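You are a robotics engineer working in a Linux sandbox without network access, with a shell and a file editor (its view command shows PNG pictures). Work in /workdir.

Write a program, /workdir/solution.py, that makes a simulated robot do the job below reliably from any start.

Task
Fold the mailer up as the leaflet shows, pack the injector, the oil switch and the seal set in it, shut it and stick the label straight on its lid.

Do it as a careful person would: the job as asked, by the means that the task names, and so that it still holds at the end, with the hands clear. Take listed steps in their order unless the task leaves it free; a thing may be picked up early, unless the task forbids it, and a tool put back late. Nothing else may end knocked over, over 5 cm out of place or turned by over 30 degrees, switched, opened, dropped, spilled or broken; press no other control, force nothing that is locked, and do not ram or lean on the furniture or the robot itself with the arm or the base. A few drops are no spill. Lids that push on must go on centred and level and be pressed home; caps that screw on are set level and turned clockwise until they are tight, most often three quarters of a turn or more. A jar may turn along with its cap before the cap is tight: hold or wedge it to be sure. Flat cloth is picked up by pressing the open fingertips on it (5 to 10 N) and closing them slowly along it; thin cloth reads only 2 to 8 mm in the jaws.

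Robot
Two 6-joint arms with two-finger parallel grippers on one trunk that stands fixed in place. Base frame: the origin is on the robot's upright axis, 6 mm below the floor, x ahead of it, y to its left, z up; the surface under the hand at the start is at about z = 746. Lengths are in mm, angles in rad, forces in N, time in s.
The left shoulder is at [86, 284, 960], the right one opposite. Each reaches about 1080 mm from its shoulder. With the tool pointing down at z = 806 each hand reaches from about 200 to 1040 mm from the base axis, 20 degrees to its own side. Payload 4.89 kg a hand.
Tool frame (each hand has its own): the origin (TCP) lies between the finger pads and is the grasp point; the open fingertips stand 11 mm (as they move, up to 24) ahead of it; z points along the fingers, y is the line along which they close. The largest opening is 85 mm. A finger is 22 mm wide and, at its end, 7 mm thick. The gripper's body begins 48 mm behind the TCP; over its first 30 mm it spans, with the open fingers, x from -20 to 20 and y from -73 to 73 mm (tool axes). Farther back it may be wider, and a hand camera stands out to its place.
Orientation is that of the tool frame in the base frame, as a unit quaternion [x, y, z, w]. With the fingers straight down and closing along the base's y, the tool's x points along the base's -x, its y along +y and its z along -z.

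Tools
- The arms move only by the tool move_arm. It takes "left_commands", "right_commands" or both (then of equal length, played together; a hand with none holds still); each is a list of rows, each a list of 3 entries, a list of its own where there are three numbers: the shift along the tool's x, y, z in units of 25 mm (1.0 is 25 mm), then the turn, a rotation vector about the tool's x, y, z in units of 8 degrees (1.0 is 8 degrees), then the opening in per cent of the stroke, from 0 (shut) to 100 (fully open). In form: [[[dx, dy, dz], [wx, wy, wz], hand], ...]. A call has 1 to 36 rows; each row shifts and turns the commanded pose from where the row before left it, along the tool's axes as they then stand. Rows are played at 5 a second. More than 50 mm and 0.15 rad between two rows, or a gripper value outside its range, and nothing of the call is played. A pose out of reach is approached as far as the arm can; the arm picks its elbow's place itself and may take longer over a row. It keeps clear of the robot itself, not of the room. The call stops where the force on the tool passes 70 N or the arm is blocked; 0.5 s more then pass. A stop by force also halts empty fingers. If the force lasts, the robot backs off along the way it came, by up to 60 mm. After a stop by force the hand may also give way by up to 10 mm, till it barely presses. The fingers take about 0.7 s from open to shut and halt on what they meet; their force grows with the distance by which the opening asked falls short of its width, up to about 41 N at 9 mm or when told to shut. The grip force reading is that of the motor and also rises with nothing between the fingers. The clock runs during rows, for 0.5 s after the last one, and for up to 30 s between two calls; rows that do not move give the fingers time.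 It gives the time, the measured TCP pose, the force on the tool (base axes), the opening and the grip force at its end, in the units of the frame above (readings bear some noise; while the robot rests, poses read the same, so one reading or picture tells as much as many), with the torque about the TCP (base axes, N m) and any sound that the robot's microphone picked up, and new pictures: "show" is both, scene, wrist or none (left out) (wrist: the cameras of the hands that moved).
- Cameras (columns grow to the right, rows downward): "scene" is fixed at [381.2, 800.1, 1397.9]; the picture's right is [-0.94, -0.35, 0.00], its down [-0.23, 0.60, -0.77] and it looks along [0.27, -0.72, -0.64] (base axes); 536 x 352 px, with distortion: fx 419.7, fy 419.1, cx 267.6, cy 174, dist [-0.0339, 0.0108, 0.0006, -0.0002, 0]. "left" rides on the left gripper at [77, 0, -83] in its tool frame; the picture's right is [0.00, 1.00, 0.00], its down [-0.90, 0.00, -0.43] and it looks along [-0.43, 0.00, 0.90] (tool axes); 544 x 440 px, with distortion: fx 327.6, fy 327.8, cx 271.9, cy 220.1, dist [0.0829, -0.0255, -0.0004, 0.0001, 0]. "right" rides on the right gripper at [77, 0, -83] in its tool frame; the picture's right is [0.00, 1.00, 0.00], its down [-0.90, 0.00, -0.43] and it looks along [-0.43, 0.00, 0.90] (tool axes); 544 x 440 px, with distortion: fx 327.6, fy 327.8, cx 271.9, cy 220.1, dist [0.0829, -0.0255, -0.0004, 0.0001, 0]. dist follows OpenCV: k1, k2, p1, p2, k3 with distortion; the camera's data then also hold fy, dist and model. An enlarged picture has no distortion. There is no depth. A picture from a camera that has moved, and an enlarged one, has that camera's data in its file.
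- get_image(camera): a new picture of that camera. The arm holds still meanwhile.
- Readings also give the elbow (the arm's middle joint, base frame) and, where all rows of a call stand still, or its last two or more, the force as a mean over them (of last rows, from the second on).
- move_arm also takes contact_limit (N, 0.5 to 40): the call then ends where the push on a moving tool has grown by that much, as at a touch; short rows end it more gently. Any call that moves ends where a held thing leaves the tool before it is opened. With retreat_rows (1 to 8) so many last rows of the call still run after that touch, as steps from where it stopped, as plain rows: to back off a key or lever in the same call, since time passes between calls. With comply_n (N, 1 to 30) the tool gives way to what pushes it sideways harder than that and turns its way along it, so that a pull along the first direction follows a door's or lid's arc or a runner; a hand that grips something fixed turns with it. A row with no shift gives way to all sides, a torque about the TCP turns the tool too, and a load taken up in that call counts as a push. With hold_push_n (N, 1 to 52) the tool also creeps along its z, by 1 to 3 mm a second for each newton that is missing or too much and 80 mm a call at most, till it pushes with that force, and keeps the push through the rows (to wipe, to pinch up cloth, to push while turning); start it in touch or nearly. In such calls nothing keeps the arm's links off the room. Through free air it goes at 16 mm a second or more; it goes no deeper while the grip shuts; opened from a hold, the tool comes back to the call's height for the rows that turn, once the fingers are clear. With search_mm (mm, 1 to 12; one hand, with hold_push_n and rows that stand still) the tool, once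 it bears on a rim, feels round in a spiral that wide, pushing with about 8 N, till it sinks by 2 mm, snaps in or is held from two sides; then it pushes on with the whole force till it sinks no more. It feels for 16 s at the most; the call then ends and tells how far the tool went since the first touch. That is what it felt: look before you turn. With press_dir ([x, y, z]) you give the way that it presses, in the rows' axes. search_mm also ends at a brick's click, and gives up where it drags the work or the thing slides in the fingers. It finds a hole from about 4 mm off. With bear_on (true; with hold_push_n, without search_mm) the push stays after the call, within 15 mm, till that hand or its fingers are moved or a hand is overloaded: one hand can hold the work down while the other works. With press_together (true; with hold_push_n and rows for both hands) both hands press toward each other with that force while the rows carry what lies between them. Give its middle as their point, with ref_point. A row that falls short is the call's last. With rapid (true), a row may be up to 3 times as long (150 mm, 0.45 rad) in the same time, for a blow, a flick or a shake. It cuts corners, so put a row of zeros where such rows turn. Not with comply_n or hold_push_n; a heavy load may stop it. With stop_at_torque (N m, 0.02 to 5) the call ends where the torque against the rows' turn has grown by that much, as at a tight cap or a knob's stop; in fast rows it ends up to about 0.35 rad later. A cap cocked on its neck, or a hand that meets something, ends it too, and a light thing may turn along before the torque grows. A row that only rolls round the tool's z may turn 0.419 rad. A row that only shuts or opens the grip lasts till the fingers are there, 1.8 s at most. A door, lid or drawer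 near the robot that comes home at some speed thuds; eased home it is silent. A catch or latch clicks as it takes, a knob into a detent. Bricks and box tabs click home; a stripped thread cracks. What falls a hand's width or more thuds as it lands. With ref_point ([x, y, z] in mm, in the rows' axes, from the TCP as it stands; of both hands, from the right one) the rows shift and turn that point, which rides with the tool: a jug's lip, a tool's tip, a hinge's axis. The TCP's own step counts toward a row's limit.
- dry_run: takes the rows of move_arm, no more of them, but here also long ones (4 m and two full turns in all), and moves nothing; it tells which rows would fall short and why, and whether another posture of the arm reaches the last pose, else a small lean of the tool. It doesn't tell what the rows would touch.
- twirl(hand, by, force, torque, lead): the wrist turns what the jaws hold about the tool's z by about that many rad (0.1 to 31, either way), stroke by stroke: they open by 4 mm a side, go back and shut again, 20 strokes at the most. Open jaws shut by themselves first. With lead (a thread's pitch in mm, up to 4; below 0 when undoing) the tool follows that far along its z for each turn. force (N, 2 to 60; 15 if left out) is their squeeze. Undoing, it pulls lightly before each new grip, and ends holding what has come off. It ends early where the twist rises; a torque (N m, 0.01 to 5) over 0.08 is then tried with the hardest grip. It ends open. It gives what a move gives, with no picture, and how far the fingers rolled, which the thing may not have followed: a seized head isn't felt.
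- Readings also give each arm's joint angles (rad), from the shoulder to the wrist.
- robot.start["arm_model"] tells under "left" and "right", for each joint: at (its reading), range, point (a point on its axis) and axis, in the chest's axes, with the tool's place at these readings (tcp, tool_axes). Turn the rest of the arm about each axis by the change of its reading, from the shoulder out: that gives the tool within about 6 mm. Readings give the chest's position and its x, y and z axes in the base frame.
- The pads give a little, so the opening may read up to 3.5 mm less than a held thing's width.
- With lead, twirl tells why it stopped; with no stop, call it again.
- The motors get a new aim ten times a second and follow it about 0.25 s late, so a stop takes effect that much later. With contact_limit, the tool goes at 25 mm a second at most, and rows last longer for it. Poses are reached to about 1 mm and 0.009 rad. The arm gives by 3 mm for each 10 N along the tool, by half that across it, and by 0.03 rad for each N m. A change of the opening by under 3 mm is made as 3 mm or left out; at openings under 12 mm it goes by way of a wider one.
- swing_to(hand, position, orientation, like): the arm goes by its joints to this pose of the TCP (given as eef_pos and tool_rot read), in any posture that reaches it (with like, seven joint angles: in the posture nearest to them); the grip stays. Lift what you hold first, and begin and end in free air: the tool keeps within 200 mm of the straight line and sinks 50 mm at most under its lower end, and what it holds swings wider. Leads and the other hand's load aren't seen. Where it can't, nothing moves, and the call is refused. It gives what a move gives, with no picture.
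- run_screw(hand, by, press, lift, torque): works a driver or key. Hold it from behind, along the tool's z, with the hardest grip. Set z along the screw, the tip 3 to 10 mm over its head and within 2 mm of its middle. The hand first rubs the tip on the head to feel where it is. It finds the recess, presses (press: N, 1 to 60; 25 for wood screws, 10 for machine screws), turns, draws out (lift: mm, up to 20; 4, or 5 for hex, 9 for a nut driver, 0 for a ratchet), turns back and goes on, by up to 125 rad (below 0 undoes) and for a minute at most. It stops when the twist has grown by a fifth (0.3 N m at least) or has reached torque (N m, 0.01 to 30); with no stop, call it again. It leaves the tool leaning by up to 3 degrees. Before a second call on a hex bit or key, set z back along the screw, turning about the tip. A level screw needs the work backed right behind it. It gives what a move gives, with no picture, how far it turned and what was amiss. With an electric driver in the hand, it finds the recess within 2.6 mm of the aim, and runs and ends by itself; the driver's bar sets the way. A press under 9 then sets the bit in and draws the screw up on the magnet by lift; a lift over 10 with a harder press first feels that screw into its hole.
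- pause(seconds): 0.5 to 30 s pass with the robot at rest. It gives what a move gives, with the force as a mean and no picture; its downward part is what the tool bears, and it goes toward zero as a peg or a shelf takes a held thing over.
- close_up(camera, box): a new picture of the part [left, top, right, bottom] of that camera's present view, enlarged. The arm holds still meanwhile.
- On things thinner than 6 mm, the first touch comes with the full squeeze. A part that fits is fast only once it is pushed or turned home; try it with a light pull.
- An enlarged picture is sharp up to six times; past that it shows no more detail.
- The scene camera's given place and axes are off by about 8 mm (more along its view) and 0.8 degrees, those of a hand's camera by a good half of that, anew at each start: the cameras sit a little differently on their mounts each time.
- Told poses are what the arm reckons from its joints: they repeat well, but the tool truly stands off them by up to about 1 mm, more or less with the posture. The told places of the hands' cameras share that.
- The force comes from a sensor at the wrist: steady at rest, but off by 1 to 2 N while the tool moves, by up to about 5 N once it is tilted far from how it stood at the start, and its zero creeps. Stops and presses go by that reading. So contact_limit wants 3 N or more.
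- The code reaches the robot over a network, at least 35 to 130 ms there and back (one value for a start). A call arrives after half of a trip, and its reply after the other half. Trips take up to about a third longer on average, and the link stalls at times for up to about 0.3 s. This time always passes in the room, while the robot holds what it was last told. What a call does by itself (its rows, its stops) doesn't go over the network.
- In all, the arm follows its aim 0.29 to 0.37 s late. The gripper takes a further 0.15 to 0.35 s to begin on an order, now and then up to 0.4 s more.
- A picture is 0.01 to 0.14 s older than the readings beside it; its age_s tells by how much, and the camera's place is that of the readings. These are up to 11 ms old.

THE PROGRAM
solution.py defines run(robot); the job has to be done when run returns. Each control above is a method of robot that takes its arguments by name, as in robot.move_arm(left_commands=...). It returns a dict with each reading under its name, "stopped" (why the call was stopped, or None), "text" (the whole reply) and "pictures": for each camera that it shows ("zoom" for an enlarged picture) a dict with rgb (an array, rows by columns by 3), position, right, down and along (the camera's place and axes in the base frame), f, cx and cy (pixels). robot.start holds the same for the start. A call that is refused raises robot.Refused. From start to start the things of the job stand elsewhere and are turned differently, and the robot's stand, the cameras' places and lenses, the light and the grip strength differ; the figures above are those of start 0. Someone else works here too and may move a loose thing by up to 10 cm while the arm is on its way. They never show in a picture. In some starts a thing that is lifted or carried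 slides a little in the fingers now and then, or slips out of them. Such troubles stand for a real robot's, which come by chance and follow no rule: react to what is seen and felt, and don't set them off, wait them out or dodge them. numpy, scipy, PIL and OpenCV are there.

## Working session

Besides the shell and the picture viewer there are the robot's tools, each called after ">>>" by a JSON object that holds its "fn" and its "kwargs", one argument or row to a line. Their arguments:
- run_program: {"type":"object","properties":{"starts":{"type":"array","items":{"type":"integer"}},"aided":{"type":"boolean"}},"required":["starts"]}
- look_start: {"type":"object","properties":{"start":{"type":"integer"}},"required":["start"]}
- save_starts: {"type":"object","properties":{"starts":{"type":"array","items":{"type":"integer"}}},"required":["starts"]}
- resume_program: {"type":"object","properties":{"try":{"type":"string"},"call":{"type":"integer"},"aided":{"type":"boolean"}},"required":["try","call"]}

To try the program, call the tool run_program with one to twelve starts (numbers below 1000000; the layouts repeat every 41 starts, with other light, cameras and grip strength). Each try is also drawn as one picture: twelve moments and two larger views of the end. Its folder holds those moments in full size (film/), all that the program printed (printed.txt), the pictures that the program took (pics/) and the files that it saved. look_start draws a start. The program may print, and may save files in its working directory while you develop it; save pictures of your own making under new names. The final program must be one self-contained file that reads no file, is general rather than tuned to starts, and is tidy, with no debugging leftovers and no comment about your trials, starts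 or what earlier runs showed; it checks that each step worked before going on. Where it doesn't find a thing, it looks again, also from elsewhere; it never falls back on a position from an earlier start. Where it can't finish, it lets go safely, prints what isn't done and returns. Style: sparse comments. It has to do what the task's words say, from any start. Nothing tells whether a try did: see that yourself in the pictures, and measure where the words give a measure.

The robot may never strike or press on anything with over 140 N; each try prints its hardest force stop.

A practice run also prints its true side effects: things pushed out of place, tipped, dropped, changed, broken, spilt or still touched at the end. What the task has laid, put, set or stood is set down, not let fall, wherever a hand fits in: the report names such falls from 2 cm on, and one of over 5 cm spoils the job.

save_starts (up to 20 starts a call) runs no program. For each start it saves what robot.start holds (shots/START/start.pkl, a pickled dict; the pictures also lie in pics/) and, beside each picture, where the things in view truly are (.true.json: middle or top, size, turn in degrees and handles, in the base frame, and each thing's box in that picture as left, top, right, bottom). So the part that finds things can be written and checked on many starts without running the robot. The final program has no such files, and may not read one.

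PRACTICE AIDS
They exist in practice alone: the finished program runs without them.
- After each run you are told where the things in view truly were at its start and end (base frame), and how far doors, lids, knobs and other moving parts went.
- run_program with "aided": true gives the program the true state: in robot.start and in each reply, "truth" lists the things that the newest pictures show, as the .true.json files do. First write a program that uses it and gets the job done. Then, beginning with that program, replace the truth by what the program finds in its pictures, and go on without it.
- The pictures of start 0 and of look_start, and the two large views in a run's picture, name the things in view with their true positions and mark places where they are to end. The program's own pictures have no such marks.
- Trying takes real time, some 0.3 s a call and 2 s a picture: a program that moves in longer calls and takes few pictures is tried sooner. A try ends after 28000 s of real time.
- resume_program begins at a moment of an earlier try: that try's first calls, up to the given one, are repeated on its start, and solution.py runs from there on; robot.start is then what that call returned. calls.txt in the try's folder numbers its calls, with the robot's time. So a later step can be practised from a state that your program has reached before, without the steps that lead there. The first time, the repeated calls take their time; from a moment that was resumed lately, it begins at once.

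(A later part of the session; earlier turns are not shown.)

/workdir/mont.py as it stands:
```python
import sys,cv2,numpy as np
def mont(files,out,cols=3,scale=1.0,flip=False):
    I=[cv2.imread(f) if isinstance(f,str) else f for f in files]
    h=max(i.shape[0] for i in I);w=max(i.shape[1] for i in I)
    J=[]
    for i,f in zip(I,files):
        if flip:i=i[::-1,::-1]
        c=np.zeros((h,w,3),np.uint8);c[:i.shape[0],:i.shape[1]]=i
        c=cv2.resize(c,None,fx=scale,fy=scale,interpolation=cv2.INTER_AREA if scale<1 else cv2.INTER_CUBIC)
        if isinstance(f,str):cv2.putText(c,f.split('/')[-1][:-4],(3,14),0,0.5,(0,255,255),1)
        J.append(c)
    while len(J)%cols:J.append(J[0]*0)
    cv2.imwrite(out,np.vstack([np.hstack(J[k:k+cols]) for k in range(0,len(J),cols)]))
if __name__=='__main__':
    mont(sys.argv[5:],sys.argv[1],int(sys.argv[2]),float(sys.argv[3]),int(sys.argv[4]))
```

```bash
cd /workdir && cat dev/fold.py dev/pack.py
```

```text
def hold(g, hand, spot, R):
    """Pin the card to the table."""
    g.move({hand: [above(g.M, spot, R, 45), above(g.M, spot, R, 9)]})
    g.move({hand: above(g.M, spot, R, -13)}, speed=30)


def rise(g, hand, by):
    g.move({hand: [g.at[hand].moved(UP * 14), g.at[hand].moved(UP * by)]}, speed=100)


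def carried_by(name):
    return [name] + [n for child, panel in PANELS.items() if panel[0] == name for n in carried_by(child)]


def match(guess, views, ranges):
    """How well the mailer fits the pictures near this guess, and its state there."""
    moved = [n for name in ranges for n in carried_by(name)]
    state = MAILER.fit(guess, views, dict(x=6, y=6, yaw=3), (16, 10, 5), [n for n in PANELS if n not in moved])
    for name, (low, high) in ranges.items():
        state = MAILER.scan(state, views, name, np.arange(low, high, 1.0), carried_by(name))
    loose = {n: 2 for n in PANELS if abs(state.get(n, 0)) > 20} | {n: 5 for n in moved}
    state = MAILER.fit(state, views, dict(x=3, y=3, yaw=1) | loose, (8, 4, 2.5, 2))
    return (MAILER.support(state, views, moved) - 0.5).sum(), state


def search_around(state, views):
    fits = [MAILER.fit(dict(state, x=state['x'] + dx, y=state['y'] + dy), views, PLACE, (16, 12, 6, 3))
            for dx in range(-100, 101, 25) for dy in range(-100, 101, 25)]
    return max(fits, key=lambda s: (MAILER.support(s, views) - 0.5).sum())


def measure(g, views, ranges):
    """Update the mailer's place and the angles of the panels named, which lie within the ranges given."""
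    score, state = match(g.box, views, ranges)
    if score <= 0:
        poses = {view.hand: g.at[view.hand] for view in views}
        views = g.look({h: p.moved(UP * 40) for h, p in poses.items()})
        score, state = match(search_around(g.box, views), views + g.look(poses), ranges)
        note('SEARCHED')  # DEBUG
    if score <= 0:
        raise Halt('the mailer is not as expected')
    g.box = state
    versus(g, 'measure %.2f' % MAILER.support(state, views).mean(), [n for k in ranges for n in carried_by(k) if abs(state[n]) > 3])  # DEBUG


def on_tuck(g, back):
    """The slanted fingers bear on the right rim of the tuck flap."""
    r, below = np.interp(back, (0, 90), (208, 194)), 16 + 16 * max(0, cosd(back))
    return g.M.pose((69, 61.5 + r * cosd(back) + below * sind(back), r * sind(back) - below * cosd(back)),
                    lean(46, 0, 180))


def on_wall(g, name, spot, angle, R):
    """Near the end of a wall's travel the push goes straight down, so that the blank stays put."""
    return g.M.pose(behind(name, spot, {name: min(angle, 148)}, R) - UP * 0.9 * max(0, angle - 148), R)


def on_back(g, back):
    R = lean(7, 70, 180)
    return on_wall(g, 'back', (0, 108), back, R)


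def on_front(g, front):
    R = lean(np.interp(front, (30, 110), (29, 5)), -90, 0)
    return on_wall(g, 'front', (40, -np.interp(front, (0, 60), (117, 108))), front, R)


def start_back(g):
    """Tip the blank over the table's edge to get a finger under its far end, and break the back crease."""
    M, upright, R = g.M, lean(0, 0, -90), lean(46, 0, 180)
    lever = 100 - g.edge.local(M.o)[1]
    g.move({'left': [above(M, (-10, -100), upright, z) for z in (60, 7)],
            'right': [M.pose((135, 272, 120), R), M.pose((110, 272, 14), R)]})
    g.move({'left': above(M, (-10, -100), upright, 3 - 0.28 * lever)}, speed=20, rest=1)
    g.move({'right': M.pose((69, 272, 12), R)}, speed=60)
    g.move({'left': above(M, (-10, -100), upright, 10)}, speed=30)
    rise(g, 'left', 40)
    hold(g, 'left', (-50, 15), lean(30, 180, -90))
    g.box['back'] = 75
    g.move({'right': [on_tuck(g, a) for a in (15, 30, 45, 60, 75)]}, speed=120)
    tell(g, 'up', 'scene')  # DEBUG
    g.box['back'] = 35
    g.move({'right': [on_tuck(g, a) for a in (60, 45, 28)]}, speed=120)
    rise(g, 'left', 40)


def raise_back(g):
    start_back(g)
    hold(g, 'left', (-205, 15), lean(25, 180, -90))
    bend = 158
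    for _ in range(4):
        R, aside = lean(20, 20, 180), 110 * g.M.R[:, 0]
        arc = [on_tuck(g, a) for a in np.linspace(g.box['back'] - 10, 130, 8)]
        down = [g.M.pose(behind('lid', (50, 205), {'back': 127}, R), R), on_back(g, 128)]
        g.box['back'] = 128
        g.move({'right': arc}, speed=150)
        g.move({'right': down}, speed=100)
        g.box['back'] = bend
        g.move({'right': on_back(g, bend)}, speed=40, rest=40)
        tell(g, 'held %d' % bend, 'right')  # DEBUG
        g.box['back'] = 128
        g.move({'right': down[-1]}, speed=60)
        g.move({'right': [down[0], arc[-1]]}, speed=100)
        g.box['back'] = bend - 72
        arc = [on_tuck(g, a) for a in np.linspace(130, 62, 6)]
        g.move({'right': arc}, speed=120)
        views = g.look({'right': [arc[-1].moved(aside), viewpoint(g.M, (70, 50, 70), 360, tilted(1, 45, 0))]})
        g.box.update({('back ear', s): -10 for s in HAND})
        measure(g, views, {'back': (15, 110)})
        if g.box['back'] > 83 or bend >= 163:
            break
        bend = min(163, bend + 1.2 * (88 - g.box['back']))
        start = on_tuck(g, g.box['back'] - 10)
        g.move({'right': [start.moved(aside), start]})
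    if g.box['back'] < 70:
        raise Halt('the back wall does not stay up')
    rise(g, 'left', 90)


def raise_front(g):
    g.move({'left': g.M.pose((-70, 0, 100), lean(30, -163, -90))})
    hold(g, 'left', (-50, 9), lean(30, -163, -90))
    under, out = on_front(g, 0).moved(UP * -8), -g.M.R[:, 1]
    g.move({'right': [under.moved(13 * out + UP * 90), under.moved(13 * out + UP * 5)]})
    g.move({'right': under}, speed=60)
    bend, start = 158, 0
    for _ in range(3):
        g.box['front'] = bend
        g.move({'right': [on_front(g, a) for a in np.linspace(start, bend, 11)]}, speed=60, rest=40)
        tell(g, 'held %d' % bend, 'right')  # DEBUG
        g.box['front'] = bend - 72
        g.move({'right': [on_front(g, a) for a in np.linspace(bend, 55, 7)]}, speed=60)
        vantage = viewpoint(g.M, (70, -20, 30), 320, tilted(1, 40, -17))
        views = g.look({'right': [g.at['right'].moved(UP * 60), vantage]})
        g.box.update({('front ear', s): -14 for s in HAND})
        measure(g, views, {'front': (15, 100)} | {('front ear', s): (-35, 10) for s in HAND})
        if g.box['front'] > 83 or bend >= 163:
            break
        bend, start = min(163, bend + 1.2 * (90 - g.box['front'])), 55
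        g.move({'right': [on_front(g, start).moved(UP * 60), on_front(g, start)]})
    if g.box['front'] < 70:
        raise Halt('the front wall does not stay up')


def on_ear(g, side, end, angle):
    wall = 'back' if end > 0 else 'front'
    ear = wall + ' ear', side
    R = tilted(side, np.interp(angle, (0, 70, 160), (42, 38, 33) if end > 0 else (5, 22, 22)),
               np.interp(angle, (0, 45, 160), (-15, 10, 19) if end > 0 else (6, 0, -18)))
    return g.M.pose(behind(ear, (side * 143, end * 80), {wall: 86, ear: angle}, R), R)


def backed_off(pose, by):
    return pose.moved(-by * pose.R[:, 2])


def look_at_side(g, side):
    return g.look({HAND[side]: viewpoint(g.M, (side * 90, 5, 30), 290, tilted(side, 28, 0))})


def fold_ears(g, side):
    hand = HAND[side]
    ears = {1: ('back ear', side), -1: ('front ear', side)}
    bends = {1: 154, -1: 154}
    for _ in range(4):
        for end, bend in bends.items():
            start = g.box.get(ears[end], 0) - 20
            first = on_ear(g, side, end, start)
            g.move({hand: [backed_off(first, 90), first]})
            g.box[ears[end]] = bend
            g.move({hand: [on_ear(g, side, end, a) for a in np.linspace(start, bend, 10)]}, speed=70, rest=30)
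            tell(g, 'held %d' % bend, hand)  # DEBUG
            g.box[ears[end]] = 90
            g.move({hand: [on_ear(g, side, end, a) for a in np.linspace(bend, 60, 6)]}, speed=70)
            g.move({hand: backed_off(g.at[hand], 25).moved(UP * 60)})
        measure(g, look_at_side(g, side), {ear: (-20, 125) for ear in ears.values()})
        bends = {end: min(170, bend + 1.3 * (93 - g.box[ears[end]])) for end, bend in bends.items()
                 if g.box[ears[end]] < 86}
        if not bends:
            break
    if min(g.box[ear] for ear in ears.values()) < 76:
        raise Halt('the %s ears do not stay folded in' % hand)


def under_flap(g, side, outer):
    """The shut fingers lift the side flap, at first with their narrow side, which keeps them off the table's edge."""
    R = tilted(side, np.interp(outer, (20, 90), (30, 14)), np.interp(outer, (20, 90), (-11, 15)))
    R = R @ turn('z', side * np.interp(outer, (15, 75), (90, 0)))
    spot = side * np.interp(outer, (0, 20, 50, 90), (233, 222, 210, 206)), np.interp(outer, (10, 90), (-63, -15))
    angles = {('outer', side): outer} | {(n, side): min(outer, 10) / 2 for n in ('top', 'inner')}
    return g.M.pose(behind(('inner', side), spot, angles, R), R)


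def on_flap(g, side, curl):
    """The inner finger bears on the upright side flap, and the outer one backs the wall as the flap curls over."""
    R = tilted(side, np.interp(curl, (115, 150), (14, 7)), np.interp(curl, (10, 130), (15, 38)))
    Rp, t = panel_frame(('inner', side), {('outer', side): 90, ('top', side): curl / 2, ('inner', side): curl / 2})
    out = R[:, 1] * np.sign(R[0, 1] * side)
    hull = np.vstack([TIP_HULL, TIP_HULL * (1, 0, 1)]) @ R.T
    depth = (hull[hull @ out < 0.1] @ Rp[:, 2]).max()
    corner = t + Rp @ vec(side * np.interp(curl, (10, 150), (206, 213)), np.interp(curl, (10, 130), (-15, 32)), -depth)
    span = max(0, np.interp(curl, (100, 125), (114, 106)) - side * corner[0])
    gap = np.interp(curl, (10, 60), (0, span)) / abs(out[0])
    return g.M.pose(corner + out * gap / 2, R, gap)


def roll_side(g, side):
    hand, under = HAND[side], under_flap(g, side, 0)
    beside = under.moved(side * 22 * g.M.R[:, 0])
    g.move({hand: [beside.moved(UP * 110), beside.moved(UP * 30)]})
    if g.move({hand: beside}, speed=25, contact_limit=10):
        raise Halt('the %s flap does not overhang the table' % hand)
    g.move({hand: under}, speed=50)
    tell(g, 'under', hand)  # DEBUG
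    g.box.update({('outer', side): 90, ('top', side): 5, ('inner', side): 5})
    g.move({hand: [under_flap(g, side, a) for a in range(10, 91, 10)]}, speed=80)
    tell(g, 'flap up', hand, 'scene')  # DEBUG
    g.box.update({('top', side): 75, ('inner', side): 75})
    g.move({hand: [on_flap(g, side, a) for a in (10, 30, 50, 70, 85, 105, 120, 135, 150)]}, speed=50)
    tell(g, 'curled F%.0f' % g.force(hand)[2], hand, 'scene')  # DEBUG


def latch_side(g, side):
    """Squeeze the wall flat, and press its rolled edge with the palm until both tabs click into their slots."""
    def at(z, gap):
        return g.M.pose((side * 100, 32, z), tilted(side, 0, 38), gap)

    hand, g.clicks = HAND[side], 0
    g.clicks = 2 * fake(g)  # DEBUG
    for gap in (6, 5, 0, 5, 0, 0):
        # Closing on the way up keeps the tabs off the floor.
        g.move({hand: [between(g.at[hand], at(32, gap), t) for t in np.linspace(0.1, 1, 8)]}, rest=4)
        tell(g, 'closed %s' % g.last.get(hand + '_finger_force'), hand)  # DEBUG
        if gap and g.width(hand) > 21:
            g.move({hand: [at(32, 32)] * 3 + [at(20, 32), at(20, 26)]}, rest=2)
            continue
        for z in (7, 2, -2, -5, -8, -11):
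            g.move({hand: at(z, gap)}, speed=20, rest=1)
            if g.force(hand)[2] > (25 if g.clicks > 1 else 55):
                break
        g.move({hand: [at(20, gap), at(20, 26)]}, rest=2)
        if g.clicks > 1:
            break
    else:
        raise Halt('the tabs of the %s wall did not click home' % hand)
    tell(g, 'clicked', hand)  # DEBUG
    g.move({hand: at(-3, 26)}, speed=20, rest=12)
    tell(g, 'flattened', hand)  # DEBUG
    g.box.update({(n, side): 90 for n in ('top', 'inner', 'front ear', 'back ear')}, front=88, back=88)
    g.move({hand: [at(20, 26), g.M.pose((side * 100, 10, 95), tilted(side, 0, 20), 30)]})


def grip_wall(g, side, v=-8, forward=0):
    pose = g.M.pose((side * 100, v, 32), tilted(side, 0, forward), 40)
    g.move({HAND[side]: [backed_off(pose, 65), pose]})
    g.move({HAND[side]: g.at[HAND[side]].moved(gap=0)}, rest=4)


def shift_box(g, side, goal):
    """Slide the box by the wall that is gripped."""
    grip = g.at[HAND[side]]
    pose = goal.pose(g.M.local(grip.tip), g.M.R.T @ grip.R)
    g.box.update(x=goal.o[0], y=goal.o[1], yaw=goal.yaw)
    g.move({HAND[side]: pose}, speed=70, rest=1)


def right_wall(g):
    fold_ears(g, 1)
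    roll_side(g, 1)
    g.move({'left': g.at['left'].moved(UP * 8)})
def right_latch(g):  # DEBUG
    latch_side(g, 1)
    rise(g, 'left', 30)
    g.move({'left': g.M.pose((-150, 10, 130), tilted(-1, 25, 0))})


def left_wall(g):
    grip_wall(g, 1)
    shift_box(g, 1, workplace(g, 170, OVERHANG - 3, 0))
    measure(g, look_at_side(g, -1), {(n, -1): (-25, 10) for n in ('front ear', 'back ear')})
    fold_ears(g, -1)
def left_roll(g):  # DEBUG
    roll_side(g, -1)
    latch_side(g, -1)


# name: (where it is set down in the box, its turn there, whether it is gripped across its width)
STOWAGE = {'injector': ((-25, -1), 0, True), 'oil switch': ((54, -12), 90, True), 'seal set': ((-20, -22), 0, False)}
INJECTOR_ROW = 31.0


def in_box(g, p):
    return (abs(g.M.local(p)[:2]) < (92, 58)).all()


def lookout(g, side, forward=5):
    return viewpoint(g.M, (side * 25, -5, 35), 380, tilted(side, 32, forward))


def inspect(g):
    """Look into the open box: update its place and return the cartons that lie in it."""
    views = g.look({HAND[s]: over(g, HAND[s], lookout(g, s), 100) for s in HAND})
    measure(g, views, {})
    found = {name: find_carton(views, g.whites, name, g.box['z'] + 3, lambda p: in_box(g, p), 9) for name in CARTONS}
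    for n, f in found.items(): carton_note(g, n, f)  # DEBUG
    return {name: frame for name, frame in found.items() if frame}


def put_in(g, name):
    (u, v), yaw, across = STOWAGE[name]
    grip, lane, slid = pick(g, name, across, depth=11), min(v, -18), 0.0

    def at(*place):
        pose = max((setting(grip, g.cartons[name], Frame(g.M.point(place), g.M.yaw + yaw + k)) for k in (0, 180)),
                   key=lambda p: p.R[:, 0] @ g.M.R @ (-1, -1, 0))
        return pose.moved(-slid * pose.R[:, 0])

    gate = g.M.point(-180, lane, 77)
    own, other = g.look({'left': [grip.moved(UP * 42), at(-240, lane, 43), at(-180, lane, 77)]}, ('left', 'right'))
    seen = find_carton([own], g.whites, name, gate[2], lambda p: np.linalg.norm(p - gate) < 40, 7)
    carton_note(g, name, seen)  # DEBUG
    if seen and np.linalg.norm(seen.o - gate) > 3:
        slid = (seen.o - gate) @ g.at['left'].R[:, 0]
    measure(g, [other], {})
    if holds(g, name, across):
        g.move({'left': [at(u, lane, 77), at(u, lane, 45)]}, speed=120)
    for k in range(3 if holds(g, name, across) else 0):
        spot = (u + 4 * k, v) if across else (u, v - 2.5 * k)
        g.move({'left': [at(*spot, 29), at(*spot, 0)]}, speed=25, contact_limit=6)
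        tell(g, 'down', 'left', 'right')  # DEBUG
        if g.at['left'].tip[2] < at(*spot, 16).tip[2]:
            break
    g.move({'left': g.at['left'].moved(UP, gap=grip.gap + 11)}, rest=3)
    forward = lane - g.M.local(g.at['left'].tip)[1]
    g.move({'left': [g.at['left'].moved(g.M.R @ d) for d in ((0, 0, 22), (0, forward, 45), (0, forward, 85))]})


def push_back(g, injector):
    """Push the injector toward the back wall with two fingers."""
    (u, v, _), R = g.M.local(injector.o), tilted(-1, 9, 0)
    u, start, end = np.clip(u, -30, -20), max(v - 40, -41), INJECTOR_ROW - 34
    g.move({'left': g.M.pose((u, start, 100), R, 32)})
    grip_wall(g, 1)
    g.move({'left': g.M.pose((u, start, 36), R, 32)})
    if not g.move({'left': g.M.pose((u, start, 12), R, 32)}, speed=25, contact_limit=6):
        g.move({'left': g.M.pose((u, end, 12), R, 32)}, speed=30, rest=1)
    g.move({'left': [g.at['left'].moved(g.M.R @ (0, -2, 25)), g.M.pose((u, -25, 100), R, 32)]})
    let_go(g, 'right', 30)


def pack(g):
    g.move({'left': lookout(g, -1)})
    shift_box(g, 1, bench(g))
    let_go(g, 'right', 30)
    packed = inspect(g)
    for name in STOWAGE:
        for _ in range(4):
            if name not in packed:
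                put_in(g, name)
            elif name == 'injector' and g.M.local(packed[name].o)[1] < INJECTOR_ROW - 4:
                push_back(g, packed[name])
            else:
                break
            packed = inspect(g)
        if name not in packed:
            raise Halt('the %s is not in the box' % name)
```

```bash
cd /workdir && cat dev/shut.py dev/label.py; ls runs/059_start26 runs/059_start26/pics runs/059_start26/film | tr '\n' ' '
```

```text
def spot_on(name, spot, angles, face=0.0):
    """A point of a panel in the box's frame; the outer face is at 0, the inner at 3."""
    R, t = panel_frame(name, {'back': 89.3, **angles})
    return R @ vec(*spot, face) + t


def tuck_grip(g, side, tuck, r, gap):
    """The jaws astride the tuck flap, their tips this far from its crease."""
    R = turn('x', tuck) @ slant(side, 22, 0, 0)
    return g.M.pose(spot_on('tuck', (side * 35, 242.3 + r), {'tuck': tuck}, 1.5), R, gap)


def pinch_tuck(g, side):
    g.move({HAND[side]: [tuck_grip(g, side, 0, r, 44) for r in (85, 24)]})
    g.move({HAND[side]: tuck_grip(g, side, 0, 24, 0)}, rest=4)


def on_wing(g, side, angle):
    R = tilted(side, np.interp(angle, (0, 160), (38, 30)), np.interp(angle, (0, 60, 160), (-8, 12, 22)))
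    return g.M.pose(behind(('wing', side), (side * 134, 200), {'back': 89.3, ('wing', side): angle}, R), R)


def fold_wing(g, side):
    """Bend a wing well past square while the other hand holds the lid."""
    hand, wing, bend = HAND[side], ('wing', side), 157
    pinch_tuck(g, -side)
    for _ in range(4):
        start = g.box[wing] - 20
        g.move({hand: [on_wing(g, side, start).moved(g.M.R @ (side * 70, 0, 90)), on_wing(g, side, start)]})
        g.box[wing] = bend
        g.move({hand: [on_wing(g, side, a) for a in np.linspace(start, bend, 12)]}, speed=60, rest=30)
        tell(g, 'held %d' % bend, hand, 'scene')  # DEBUG
        g.box[wing] = 93
        g.move({hand: [on_wing(g, side, a) for a in np.linspace(bend, 60, 6)]}, speed=70)
        measure(g, g.look({hand: [backed_off(g.at[hand], 70), lookout(g, side)]}), {wing: (-20, 125)})
        if g.box[wing] > 88:
            return
        bend = min(172, bend + 1.3 * (94 - g.box[wing]))
    raise Halt('the %s wing does not stay folded' % hand)


def release_tuck(g, side, tuck):
    g.move({HAND[side]: tuck_grip(g, side, tuck, 24, 40)}, rest=3)
    g.move({HAND[side]: [tuck_grip(g, side, tuck, 85, 40), lookout(g, side)]})


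def fold_wings(g):
    fold_wing(g, -1)
    release_tuck(g, 1, 0)
    fold_wing(g, 1)


def fold_tuck(g):
    """Break the tuck flap's crease, but leave it the spring that will hold the lid shut."""
    grip_wall(g, 1, -25, 22)
    g.box['tuck'] = 84
    g.move({'left': [tuck_grip(g, -1, a, 24, 0) for a in np.linspace(0, 84, 12)]}, rest=15)
    tell(g, 'held', 'right', 'scene')  # DEBUG
    g.box['tuck'] = 42
    g.move({'left': [tuck_grip(g, -1, a, 24, 0) for a in np.linspace(84, 42, 7)]})
    release_tuck(g, -1, 42)
    g.move({'right': g.at['right'].moved(gap=36)}, rest=3)
    g.move({'right': backed_off(g.at['right'], 110)})
    measure(g, g.look({HAND[s]: lookout(g, s, -14) for s in HAND}), {'tuck': (10, 90)})


def astride(g, lid, tuck, r, b):
    """One fingertip on the tuck flap and one on the lid, this far from the crease between them."""
    front, back = [spot_on(name, (0, 242.3 + d), {'lid': lid, 'tuck': tuck}) for name, d in (('tuck', r), ('lid', -b))]
    span = back - front
    R = turn('x', np.degrees(np.arctan2(span[2], span[1]))) @ lean(15, 0, 0)
    return g.M.pose((front + back) / 2 - 1.2 * R[:, 2], R, np.linalg.norm(span))


def swing_lid(g, bend):
    """Bring the lid over, with the tuck flap bent in far enough to pass inside the front wall."""
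    R, lid = lean(34, 145, 125), min(g.box['lid'], 48)
    stop = g.M.pose(behind('back', (0, 103), {'back': 89.3}, R), R)
    g.move({'left': [stop.moved(g.M.R @ d) for d in ((-170, -40, 130), (-150, 30, 40))]})
    stages = [(lid, 92, 36, 12), (max(lid, 20), 92, 36, 20), (50, bend, 35, 42), (64, bend, 35, 50),
              (70, bend - 9, 34, 50), (80, 96, 15, 55), (88, 91, -1, 60)]
    first, Q = astride(g, *stages[0]), g.M.R @ turn('x', lid)
    legs = [[first.moved(Q @ (0, 12, 22), 56), first.moved(Q @ (0, 8, 8), 54), first]]
    legs += [[astride(g, *s) for s in np.linspace(a, b, 7)[1:]] for a, b in zip(stages, stages[1:])]
    g.move({'right': [first.moved(Q @ (0, 14, z), 56) for z in (85, 56)]})
    for k, leg in enumerate(legs):
        if k == (2 if lid < 20 else 0):
            g.move({'left': stop.moved(g.M.R @ (0, 20, 0))}, speed=100)
            g.move({'left': stop}, speed=40)
        g.box.update(zip(('lid', 'tuck'), stages[k]))  # DEBUG
        g.move({'right': leg}, speed=50)
        tell(g, 'lid %d F %s' % (g.box['lid'], (g.force('right') @ g.M.R).round()), 'right')  # DEBUG
        if g.force('right')[2] > 13:
            break
    g.move({'right': [g.at['right'].moved(UP * z) for z in (40, 90)], 'left': stop.moved(g.M.R @ (0, 20, 10))})


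def press_lid(g):
    R = tilted(1, 10, 0)
    g.move({'right': [above(g.M, (0, -45), R, z) for z in (130, 100)]})
    g.box.update(lid=91, tuck=89)  # DEBUG
    g.move({'right': above(g.M, (0, -45), R, 54)}, speed=20, contact_limit=10)
    g.move({'right': g.at['right']}, rest=15)
    tell(g, 'pressed', 'right')  # DEBUG
    home = 58 < g.M.local(g.measured('right').tip)[2] < 67
    g.move({'right': g.at['right'].moved(UP * 20)}, speed=30)
    return home


def look_at_box(g):
    return g.look({HAND[s]: over(g, HAND[s], lookout(g, s)) for s in HAND})


def lid_is_down(g, views):
    """Whether the table shows where the far corner of a gaping lid would be. Updates the lid's angle."""
    down = False
    for side, view in zip(HAND, views):
        P = np.array([[g.M.point(spot_on('lid', (-side * 82, v), {'lid': 72})) for v in range(205, 236, 5)]])
        red, _, blue = np.median(view.sample(view.smooth, view.project(P))[0], axis=0) / g.whites[view.hand]
        note('gape %.2f' % (blue / red))  # DEBUG
        down |= blue < 0.85 * red
    g.box['tuck'] = 91 if down else 62
    measure(g, views, {'lid': (75, 96) if down else (15, 70)})
    return down


def shut(g):
    g.box['lid'] = 0
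    for bend in (120, 125, 130):
        swing_lid(g, bend)
        if lid_is_down(g, look_at_box(g)):
            home = press_lid(g)
            if lid_is_down(g, look_at_box(g)):
                if not home:
                    raise Halt('the lid does not go home')
                g.box.update(lid=91, tuck=89)
                return
    raise Halt('the lid does not stay shut')


LABEL_PLACE = (20, 1.5, 62.5)
PINCHES = [turn('x', 90 - slope) @ lean(skew, 0, 0) for slope, skew in ((35, 0), (45, 0), (40, -22), (55, -35))]


def on_label(frame, R, shift=(0, 0, 0), roll=0, gap=0):
    """The jaws on the label's front right corner, which they bend up; roll lifts its right end."""
    fold, Q = vec(18.3, 0, 0), turn('y', -roll)
    tip = vec(40, -15.3, 1.2) - 20 * unit(R[:, 2] * (0, 1, 1))
    return frame.pose(fold + Q @ (tip - fold) + shift, Q @ R, gap)


def flat_picture(view, origin, R, margin=0):
    """The lettered part of a label that lies in this plane, at one pixel to the millimetre."""
    u, v = np.meshgrid(np.arange(-50.0 - margin, 51 + margin), np.arange(-13.0 - margin, 43 + margin))
    return view.sample(view.blue, view.project(origin + np.dstack([u, v]) @ R[:, :2].T))


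def find_lettering(view, lettering, place, slope=0):
    """The frame of the label, which lies near this place with its front raised by the slope."""
    raised, best = turn('x', -slope), []
    origin = place.point(vec(0, 46, 1) - 46 * raised[:, 1])
    for yaw in np.arange(-25, 25.1, 0.5):
        picture = flat_picture(view, origin, place.R @ raised @ turn('z', yaw), 35)
        _, score, _, (u, v) = cv2.minMaxLoc(cv2.matchTemplate(picture, lettering, cv2.TM_CCOEFF_NORMED))
        best.append((score, u - 35, v - 35, yaw))
    score, u, v, yaw = max(best)
    note('lettering', np.round(max(best), 2))  # DEBUG
    return Frame(place.point(turn('z', yaw) @ (u, v, 0)), place.yaw + yaw) if score > 0.5 else None


def locate_label(g):
    """Update the label's place on the feeder and return a picture of its lettering."""
    wider = overviews(g)
    for _ in range(4):
        square = Frame(frame_of(g.label).o, -90)
        views = [g.look({'right': over(g, 'right', viewpoint(square, (0, 0, 0), 250, tilted(1, out, 20)))})[0]
                 for out in (22, -4)]
        state = LABEL.fit(g.label, views, PLACE, (14, 8, 4, 2.5, 2))
        note('label support %.2f' % LABEL.support(state, views).mean())  # DEBUG
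        if LABEL.support(state, views).mean() > 0.7:
            g.label = state
            return flat_picture(views[1], frame_of(state).o, frame_of(state).R)
        g.label = spot_label(next(wider), g.whites, g.box['z']) or g.label
    raise Halt('the label was not found on its feeder')


def peel_path(place, R):
    return [on_label(place, R, shift, roll) for shift, roll in
            [((0, 0, 0), a) for a in range(5, 31, 5)] + [((0, 0, 10), 30), ((0, 5, 25), 30)]]


def peel(g):
    """Take the label off its feeder, starting at its right end. Returns the tool's axes on it and its lettering."""
    for _ in range(4):
        lettering = locate_label(g)
        L = frame_of(g.label)
        R = next((R for R in PINCHES if g.reaches('right', [on_label(L, R, (0, -32, -15))] + peel_path(L, R))), None)
        if R is None:
            raise Halt('the label is out of reach')
        drop = vec(40, -39, -8) + 9 * abs(R[:, 1]) - L.local(on_label(L, R).tip)
        views = g.look({'right': [on_label(L, R, drop + (0, -22, z), gap=18) for z in (70, 25)]})
        note('label support %.2f' % LABEL.support(g.label, views, reach=6).mean())  # DEBUG
        if LABEL.support(g.label, views, reach=6).mean() < 0.6:
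            continue
        g.move({'right': [on_label(L, R, d, gap=18) for d in (drop - (0, 22, 0), drop, (0, 0, 0))]}, speed=30, rest=1)
        g.move({'right': on_label(L, R)}, rest=4)
        lab(g, 'shut', L)  # DEBUG
        if g.move({'right': peel_path(L, R)}, speed=15, contact_limit=10):
            g.move({'right': on_label(L, R)}, speed=15)
            open_on_label(g, L, R)
            continue
        lab(g, 'peeled', L)  # DEBUG
        g.move({'right': [on_label(L, R, (0, 30, z)) for z in (55, 85)]}, speed=50, rest=2)
        lab(g, 'hanging', L)  # DEBUG
        if LABEL.support(g.label, g.look(hands=['right']), reach=4).mean() < 0.6:
            return R, lettering
    raise Halt('the label would not come off its feeder')


def open_on_label(g, frame, R):
    clear = on_label(frame, R, 3 * abs(R[:, 1]), gap=14)
    g.move({'right': clear}, rest=4)
    g.move({'right': backed_off(clear, 35)}, speed=25)


def hinged(frame, R, *slopes):
    """The hand's poses while the label's rear edge lies in its place and its front is raised by these slopes."""
    return [on_label(frame, R, (0, 61 * (1 - cosd(a)), 61 * sind(a))) for a in slopes]


def lay_label(g, R, lettering):
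    """Set the hanging label's rear edge on the lid and swing the rest down about it."""
    aimed = Frame(g.M.point(LABEL_PLACE), g.M.yaw)
    g.move({'right': hinged(aimed, R, 55)[0].moved(g.M.R @ (90, 0, 50))}, speed=120)
    measure(g, g.look({'left': lookout(g, -1)}), {})
    aimed = place = Frame(g.M.point(LABEL_PLACE), g.M.yaw)
    for attempt in range(4):
        down = hinged(aimed, R, 55, 40, 30, 20, 12)
        g.move({'right': down[0].moved(UP * 25)}, speed=100)
        g.move({'right': down}, speed=30, rest=2)
        seen = (find_lettering(g.look(hands=['left'])[0], lettering, place, 12)
                or find_lettering(g.look({'left': lookout(g, -1, -14)})[0], lettering, place, 12))
        lab(g, 'low', place)  # DEBUG
        if not seen:
            raise Halt('the label is not seen over the lid')
        if attempt == 3 or (np.linalg.norm(seen.o - place.o) < 4 and abs(seen.yaw - place.yaw) < 2):
            break
        g.move({'right': down[::-1] + [down[0].moved(UP * 25)]}, speed=30)
        aimed = Frame(place.point(seen.local(aimed.o)), aimed.yaw + place.yaw - seen.yaw)
    g.move({'right': hinged(aimed, R, 6, 0)}, speed=20)
    return place, aimed


def put_label_back(g, R):
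    down = hinged(frame_of(g.label), R, 55, 40, 20, 0)
    g.move({'right': over(g, 'right', down[0], 165) + down[1:]}, speed=50)
    open_on_label(g, frame_of(g.label), R)


def stick_label(g):
    R, lettering = peel(g)
    try:
        place, aimed = lay_label(g, R, lettering)
    except Halt:
        put_label_back(g, R)
        raise
    aside, upright = tilted(-1, 25, -10), tilted(-1, 0, 0)
    g.move({'left': [above(place, (-8, 4), aside, z) for z in (60, 8)]})
    g.move({'left': above(place, (-8, 4), aside, -4)}, speed=20, rest=1)
    open_on_label(g, aimed, R)
    g.move({'right': [g.at['right'].moved(g.M.R @ (60, 0, 50)), lookout(g, 1)]})
    g.move({'left': g.at['left'].moved(UP * 16)}, speed=30)
    for v in (0, 32, -32):
        dabs = [above(place, (u, v), upright, z + v / 40) for u in (0, -38, 38) for z in [8] + 4 * [-5.5] + [8]]
        g.move({'left': dabs}, speed=35)
        lab(g, 'dabbed', place)  # DEBUG
    views = look_at_box(g)
    if not lid_is_down(g, views):
        raise Halt('the lid has come open')
    place = Frame(g.M.point(LABEL_PLACE), g.M.yaw)
    seen = find_lettering(views[0], lettering, place, -1.5) or find_lettering(views[1], lettering, place, -1.5)
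    if not seen or abs(seen.yaw - place.yaw) > 4 or np.linalg.norm(seen.o - place.o) > 12:
        raise Halt('the label does not sit straight on the lid')
runs/059_start26: calls.txt film film.png pics printed.txt solution.py  runs/059_start26/film: 00_0s.png 01_24s.png 02_56s.png 03_81s.png 04_110s.png 05_132s.png 06_173s.png 07_213s.png 08_267s.png 09_319s.png 10_401s.png 11_455s.png  runs/059_start26/pics: 000_left.json 000_left.png 000_right.json 000_right.png 000_scene.json 000_scene.png 002_right.json 002_right.png 003_left.json 003_left.png 005_right.json 005_right.png 006_left.json 006_left.png 009_right.json 009_right.png 010_left.json 010_left.png 012_right.json 012_right.png 013_left.json 013_left.png 020_right.json 020_right.png 021_left.json 021_left.png 023_right.json 023_right.png 024_left.json 024_left.png 027_left.json 027_left.png 044_right.json 044_right.png 045_left.json 045_left.png 055_right.json 055_right.png 056_left.json 056_left.png 063_right.json 063_right.png 064_left.json 064_left.png 092_right.json 092_right.png 106_right.json 106_right.png 120_right.json 120_right.png 148_left.json 148_left.png 162_left.json 162_left.png 180_right.json 180_right.png 181_left.json 181_left.png 183_left.json 183_left.png 189_left.json 189_left.png 190_right.json 190_right.png 197_right.json 197_right.png 198_left.json 198_left.png 209_right.json 209_right.png 210_left.json 210_left.png 213_left.json 213_left.png 218_left.json 218_left.png 219_right.json 219_right.png 225_right.json 225_right.png 226_left.json 226_left.png 229_left.json 229_left.png 231_right.json 231_right.png 232_left.json 232_left.png 234_left.json 234_left.png 239_left.json 239_left.png 240_right.json 240_right.png 242_right.json 242_right.png 244_right.json 244_right.png 
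```

View /workdir/runs/059_start26/film.png

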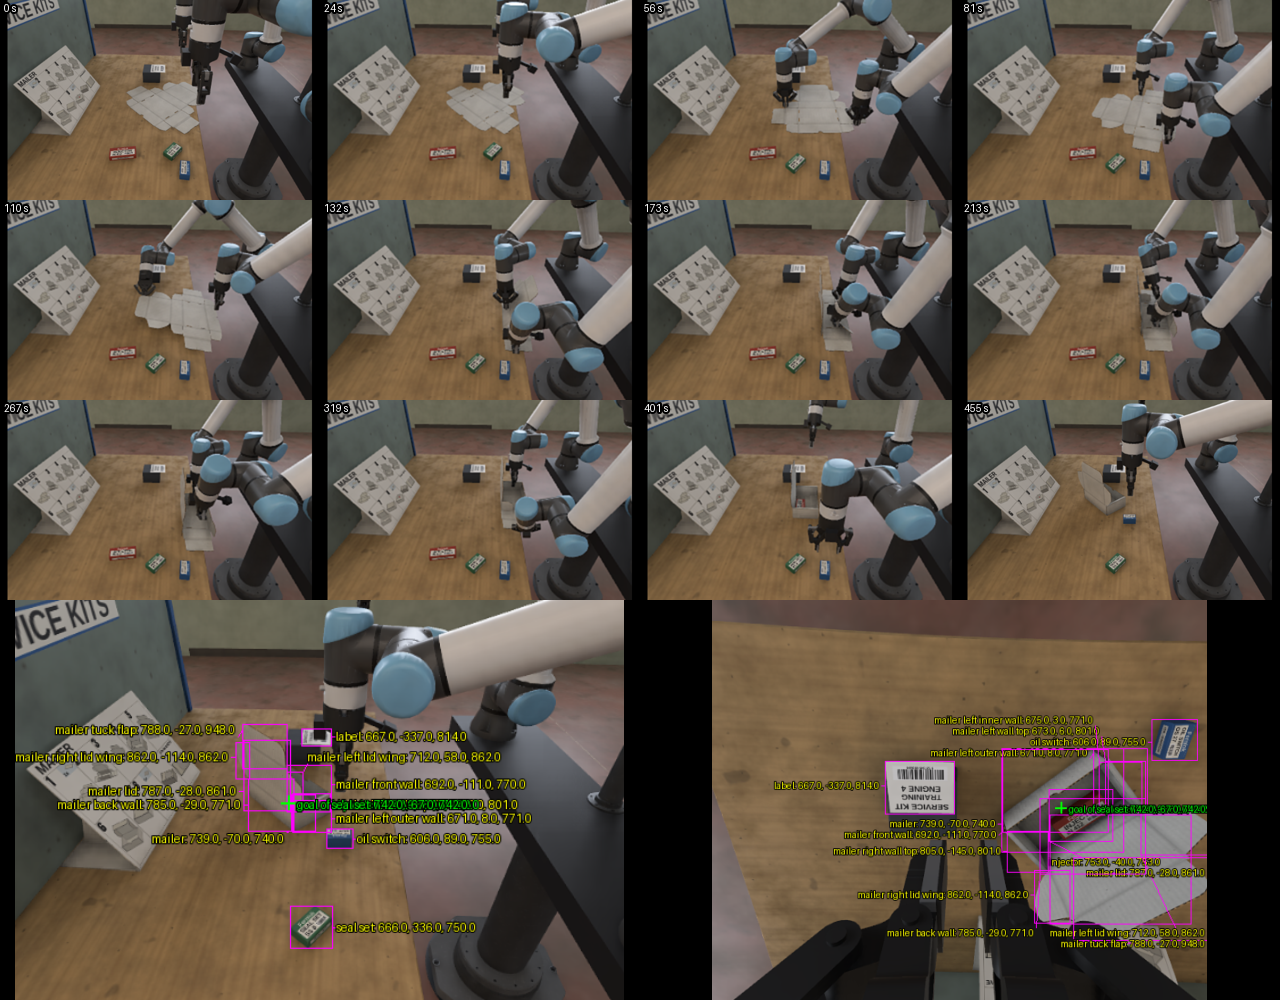

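```bash
cd /workdir && tail -75 runs/059_start26/calls.txt | cut -c1-200; cd runs/059_start26/pics; python3 /workdir/mont.py /tmp/a.png 4 0.8 0 180_right.png 189_left.png 197_right.png 209_right.png 213_left.png 218_left.png 219_right.png 225_right.png 226_left.png 229_left.png 231_right.png 232_left.png 234_left.png 239_left.png 240_right.png 244_right.png
```

```text
138 330.4 s move_arm
139 332.7 s move_arm
140 334.6 s move_arm
141 338.9 s move_arm
142 340.4 s move_arm
143 342.2 s move_arm
144 345.5 s move_arm
145 347.6 s move_arm
146 348.9 s move_arm
147 351.4 s move_arm
148 351.4 s get_image
149 351.5 s get_image
150 354.8 s move_arm
151 354.9 s get_image
152 356.4 s move_arm
153 358.1 s move_arm
154 359.8 s move_arm
155 364.3 s move_arm
156 364.4 s get_image
157 364.4 s get_image
158 367.0 s move_arm
159 370.0 s move_arm
160 371.9 s move_arm
161 373.4 s move_arm
162 377.2 s move_arm
163 377.3 s get_image
164 377.4 s get_image
165 379.8 s move_arm
166 382.0 s move_arm
167 384.3 s move_arm
168 385.4 s move_arm
169 387.1 s move_arm
170 389.4 s move_arm
171 390.7 s move_arm
172 392.6 s move_arm
173 393.8 s move_arm
174 396.5 s move_arm
175 396.6 s get_image
176 396.7 s get_image
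177 400.9 s move_arm
178 401.0 s get_image
179 402.5 s move_arm
180 404.2 s move_arm
181 406.5 s move_arm
182 410.6 s move_arm
183 410.6 s get_image
184 410.7 s get_image
185 412.2 s move_arm
186 414.5 s move_arm
187 416.4 s move_arm
188 417.9 s move_arm
189 420.8 s move_arm
190 420.8 s get_image
191 420.9 s get_image
192 425.1 s move_arm
193 425.2 s get_image
194 429.3 s move_arm
195 429.4 s get_image
196 429.4 s get_image
197 432.8 s move_arm
198 432.9 s get_image
199 434.4 s move_arm
200 436.1 s move_arm
201 437.8 s move_arm
202 440.3 s move_arm
203 440.4 s get_image
204 440.4 s get_image
205 441.8 s move_arm
206 441.9 s get_image
207 445.7 s move_arm
208 445.7 s get_image
209 447.7 s move_arm
210 448.6 s move_arm
211 450.1 s move_arm
212 455.4 s move_arm
```

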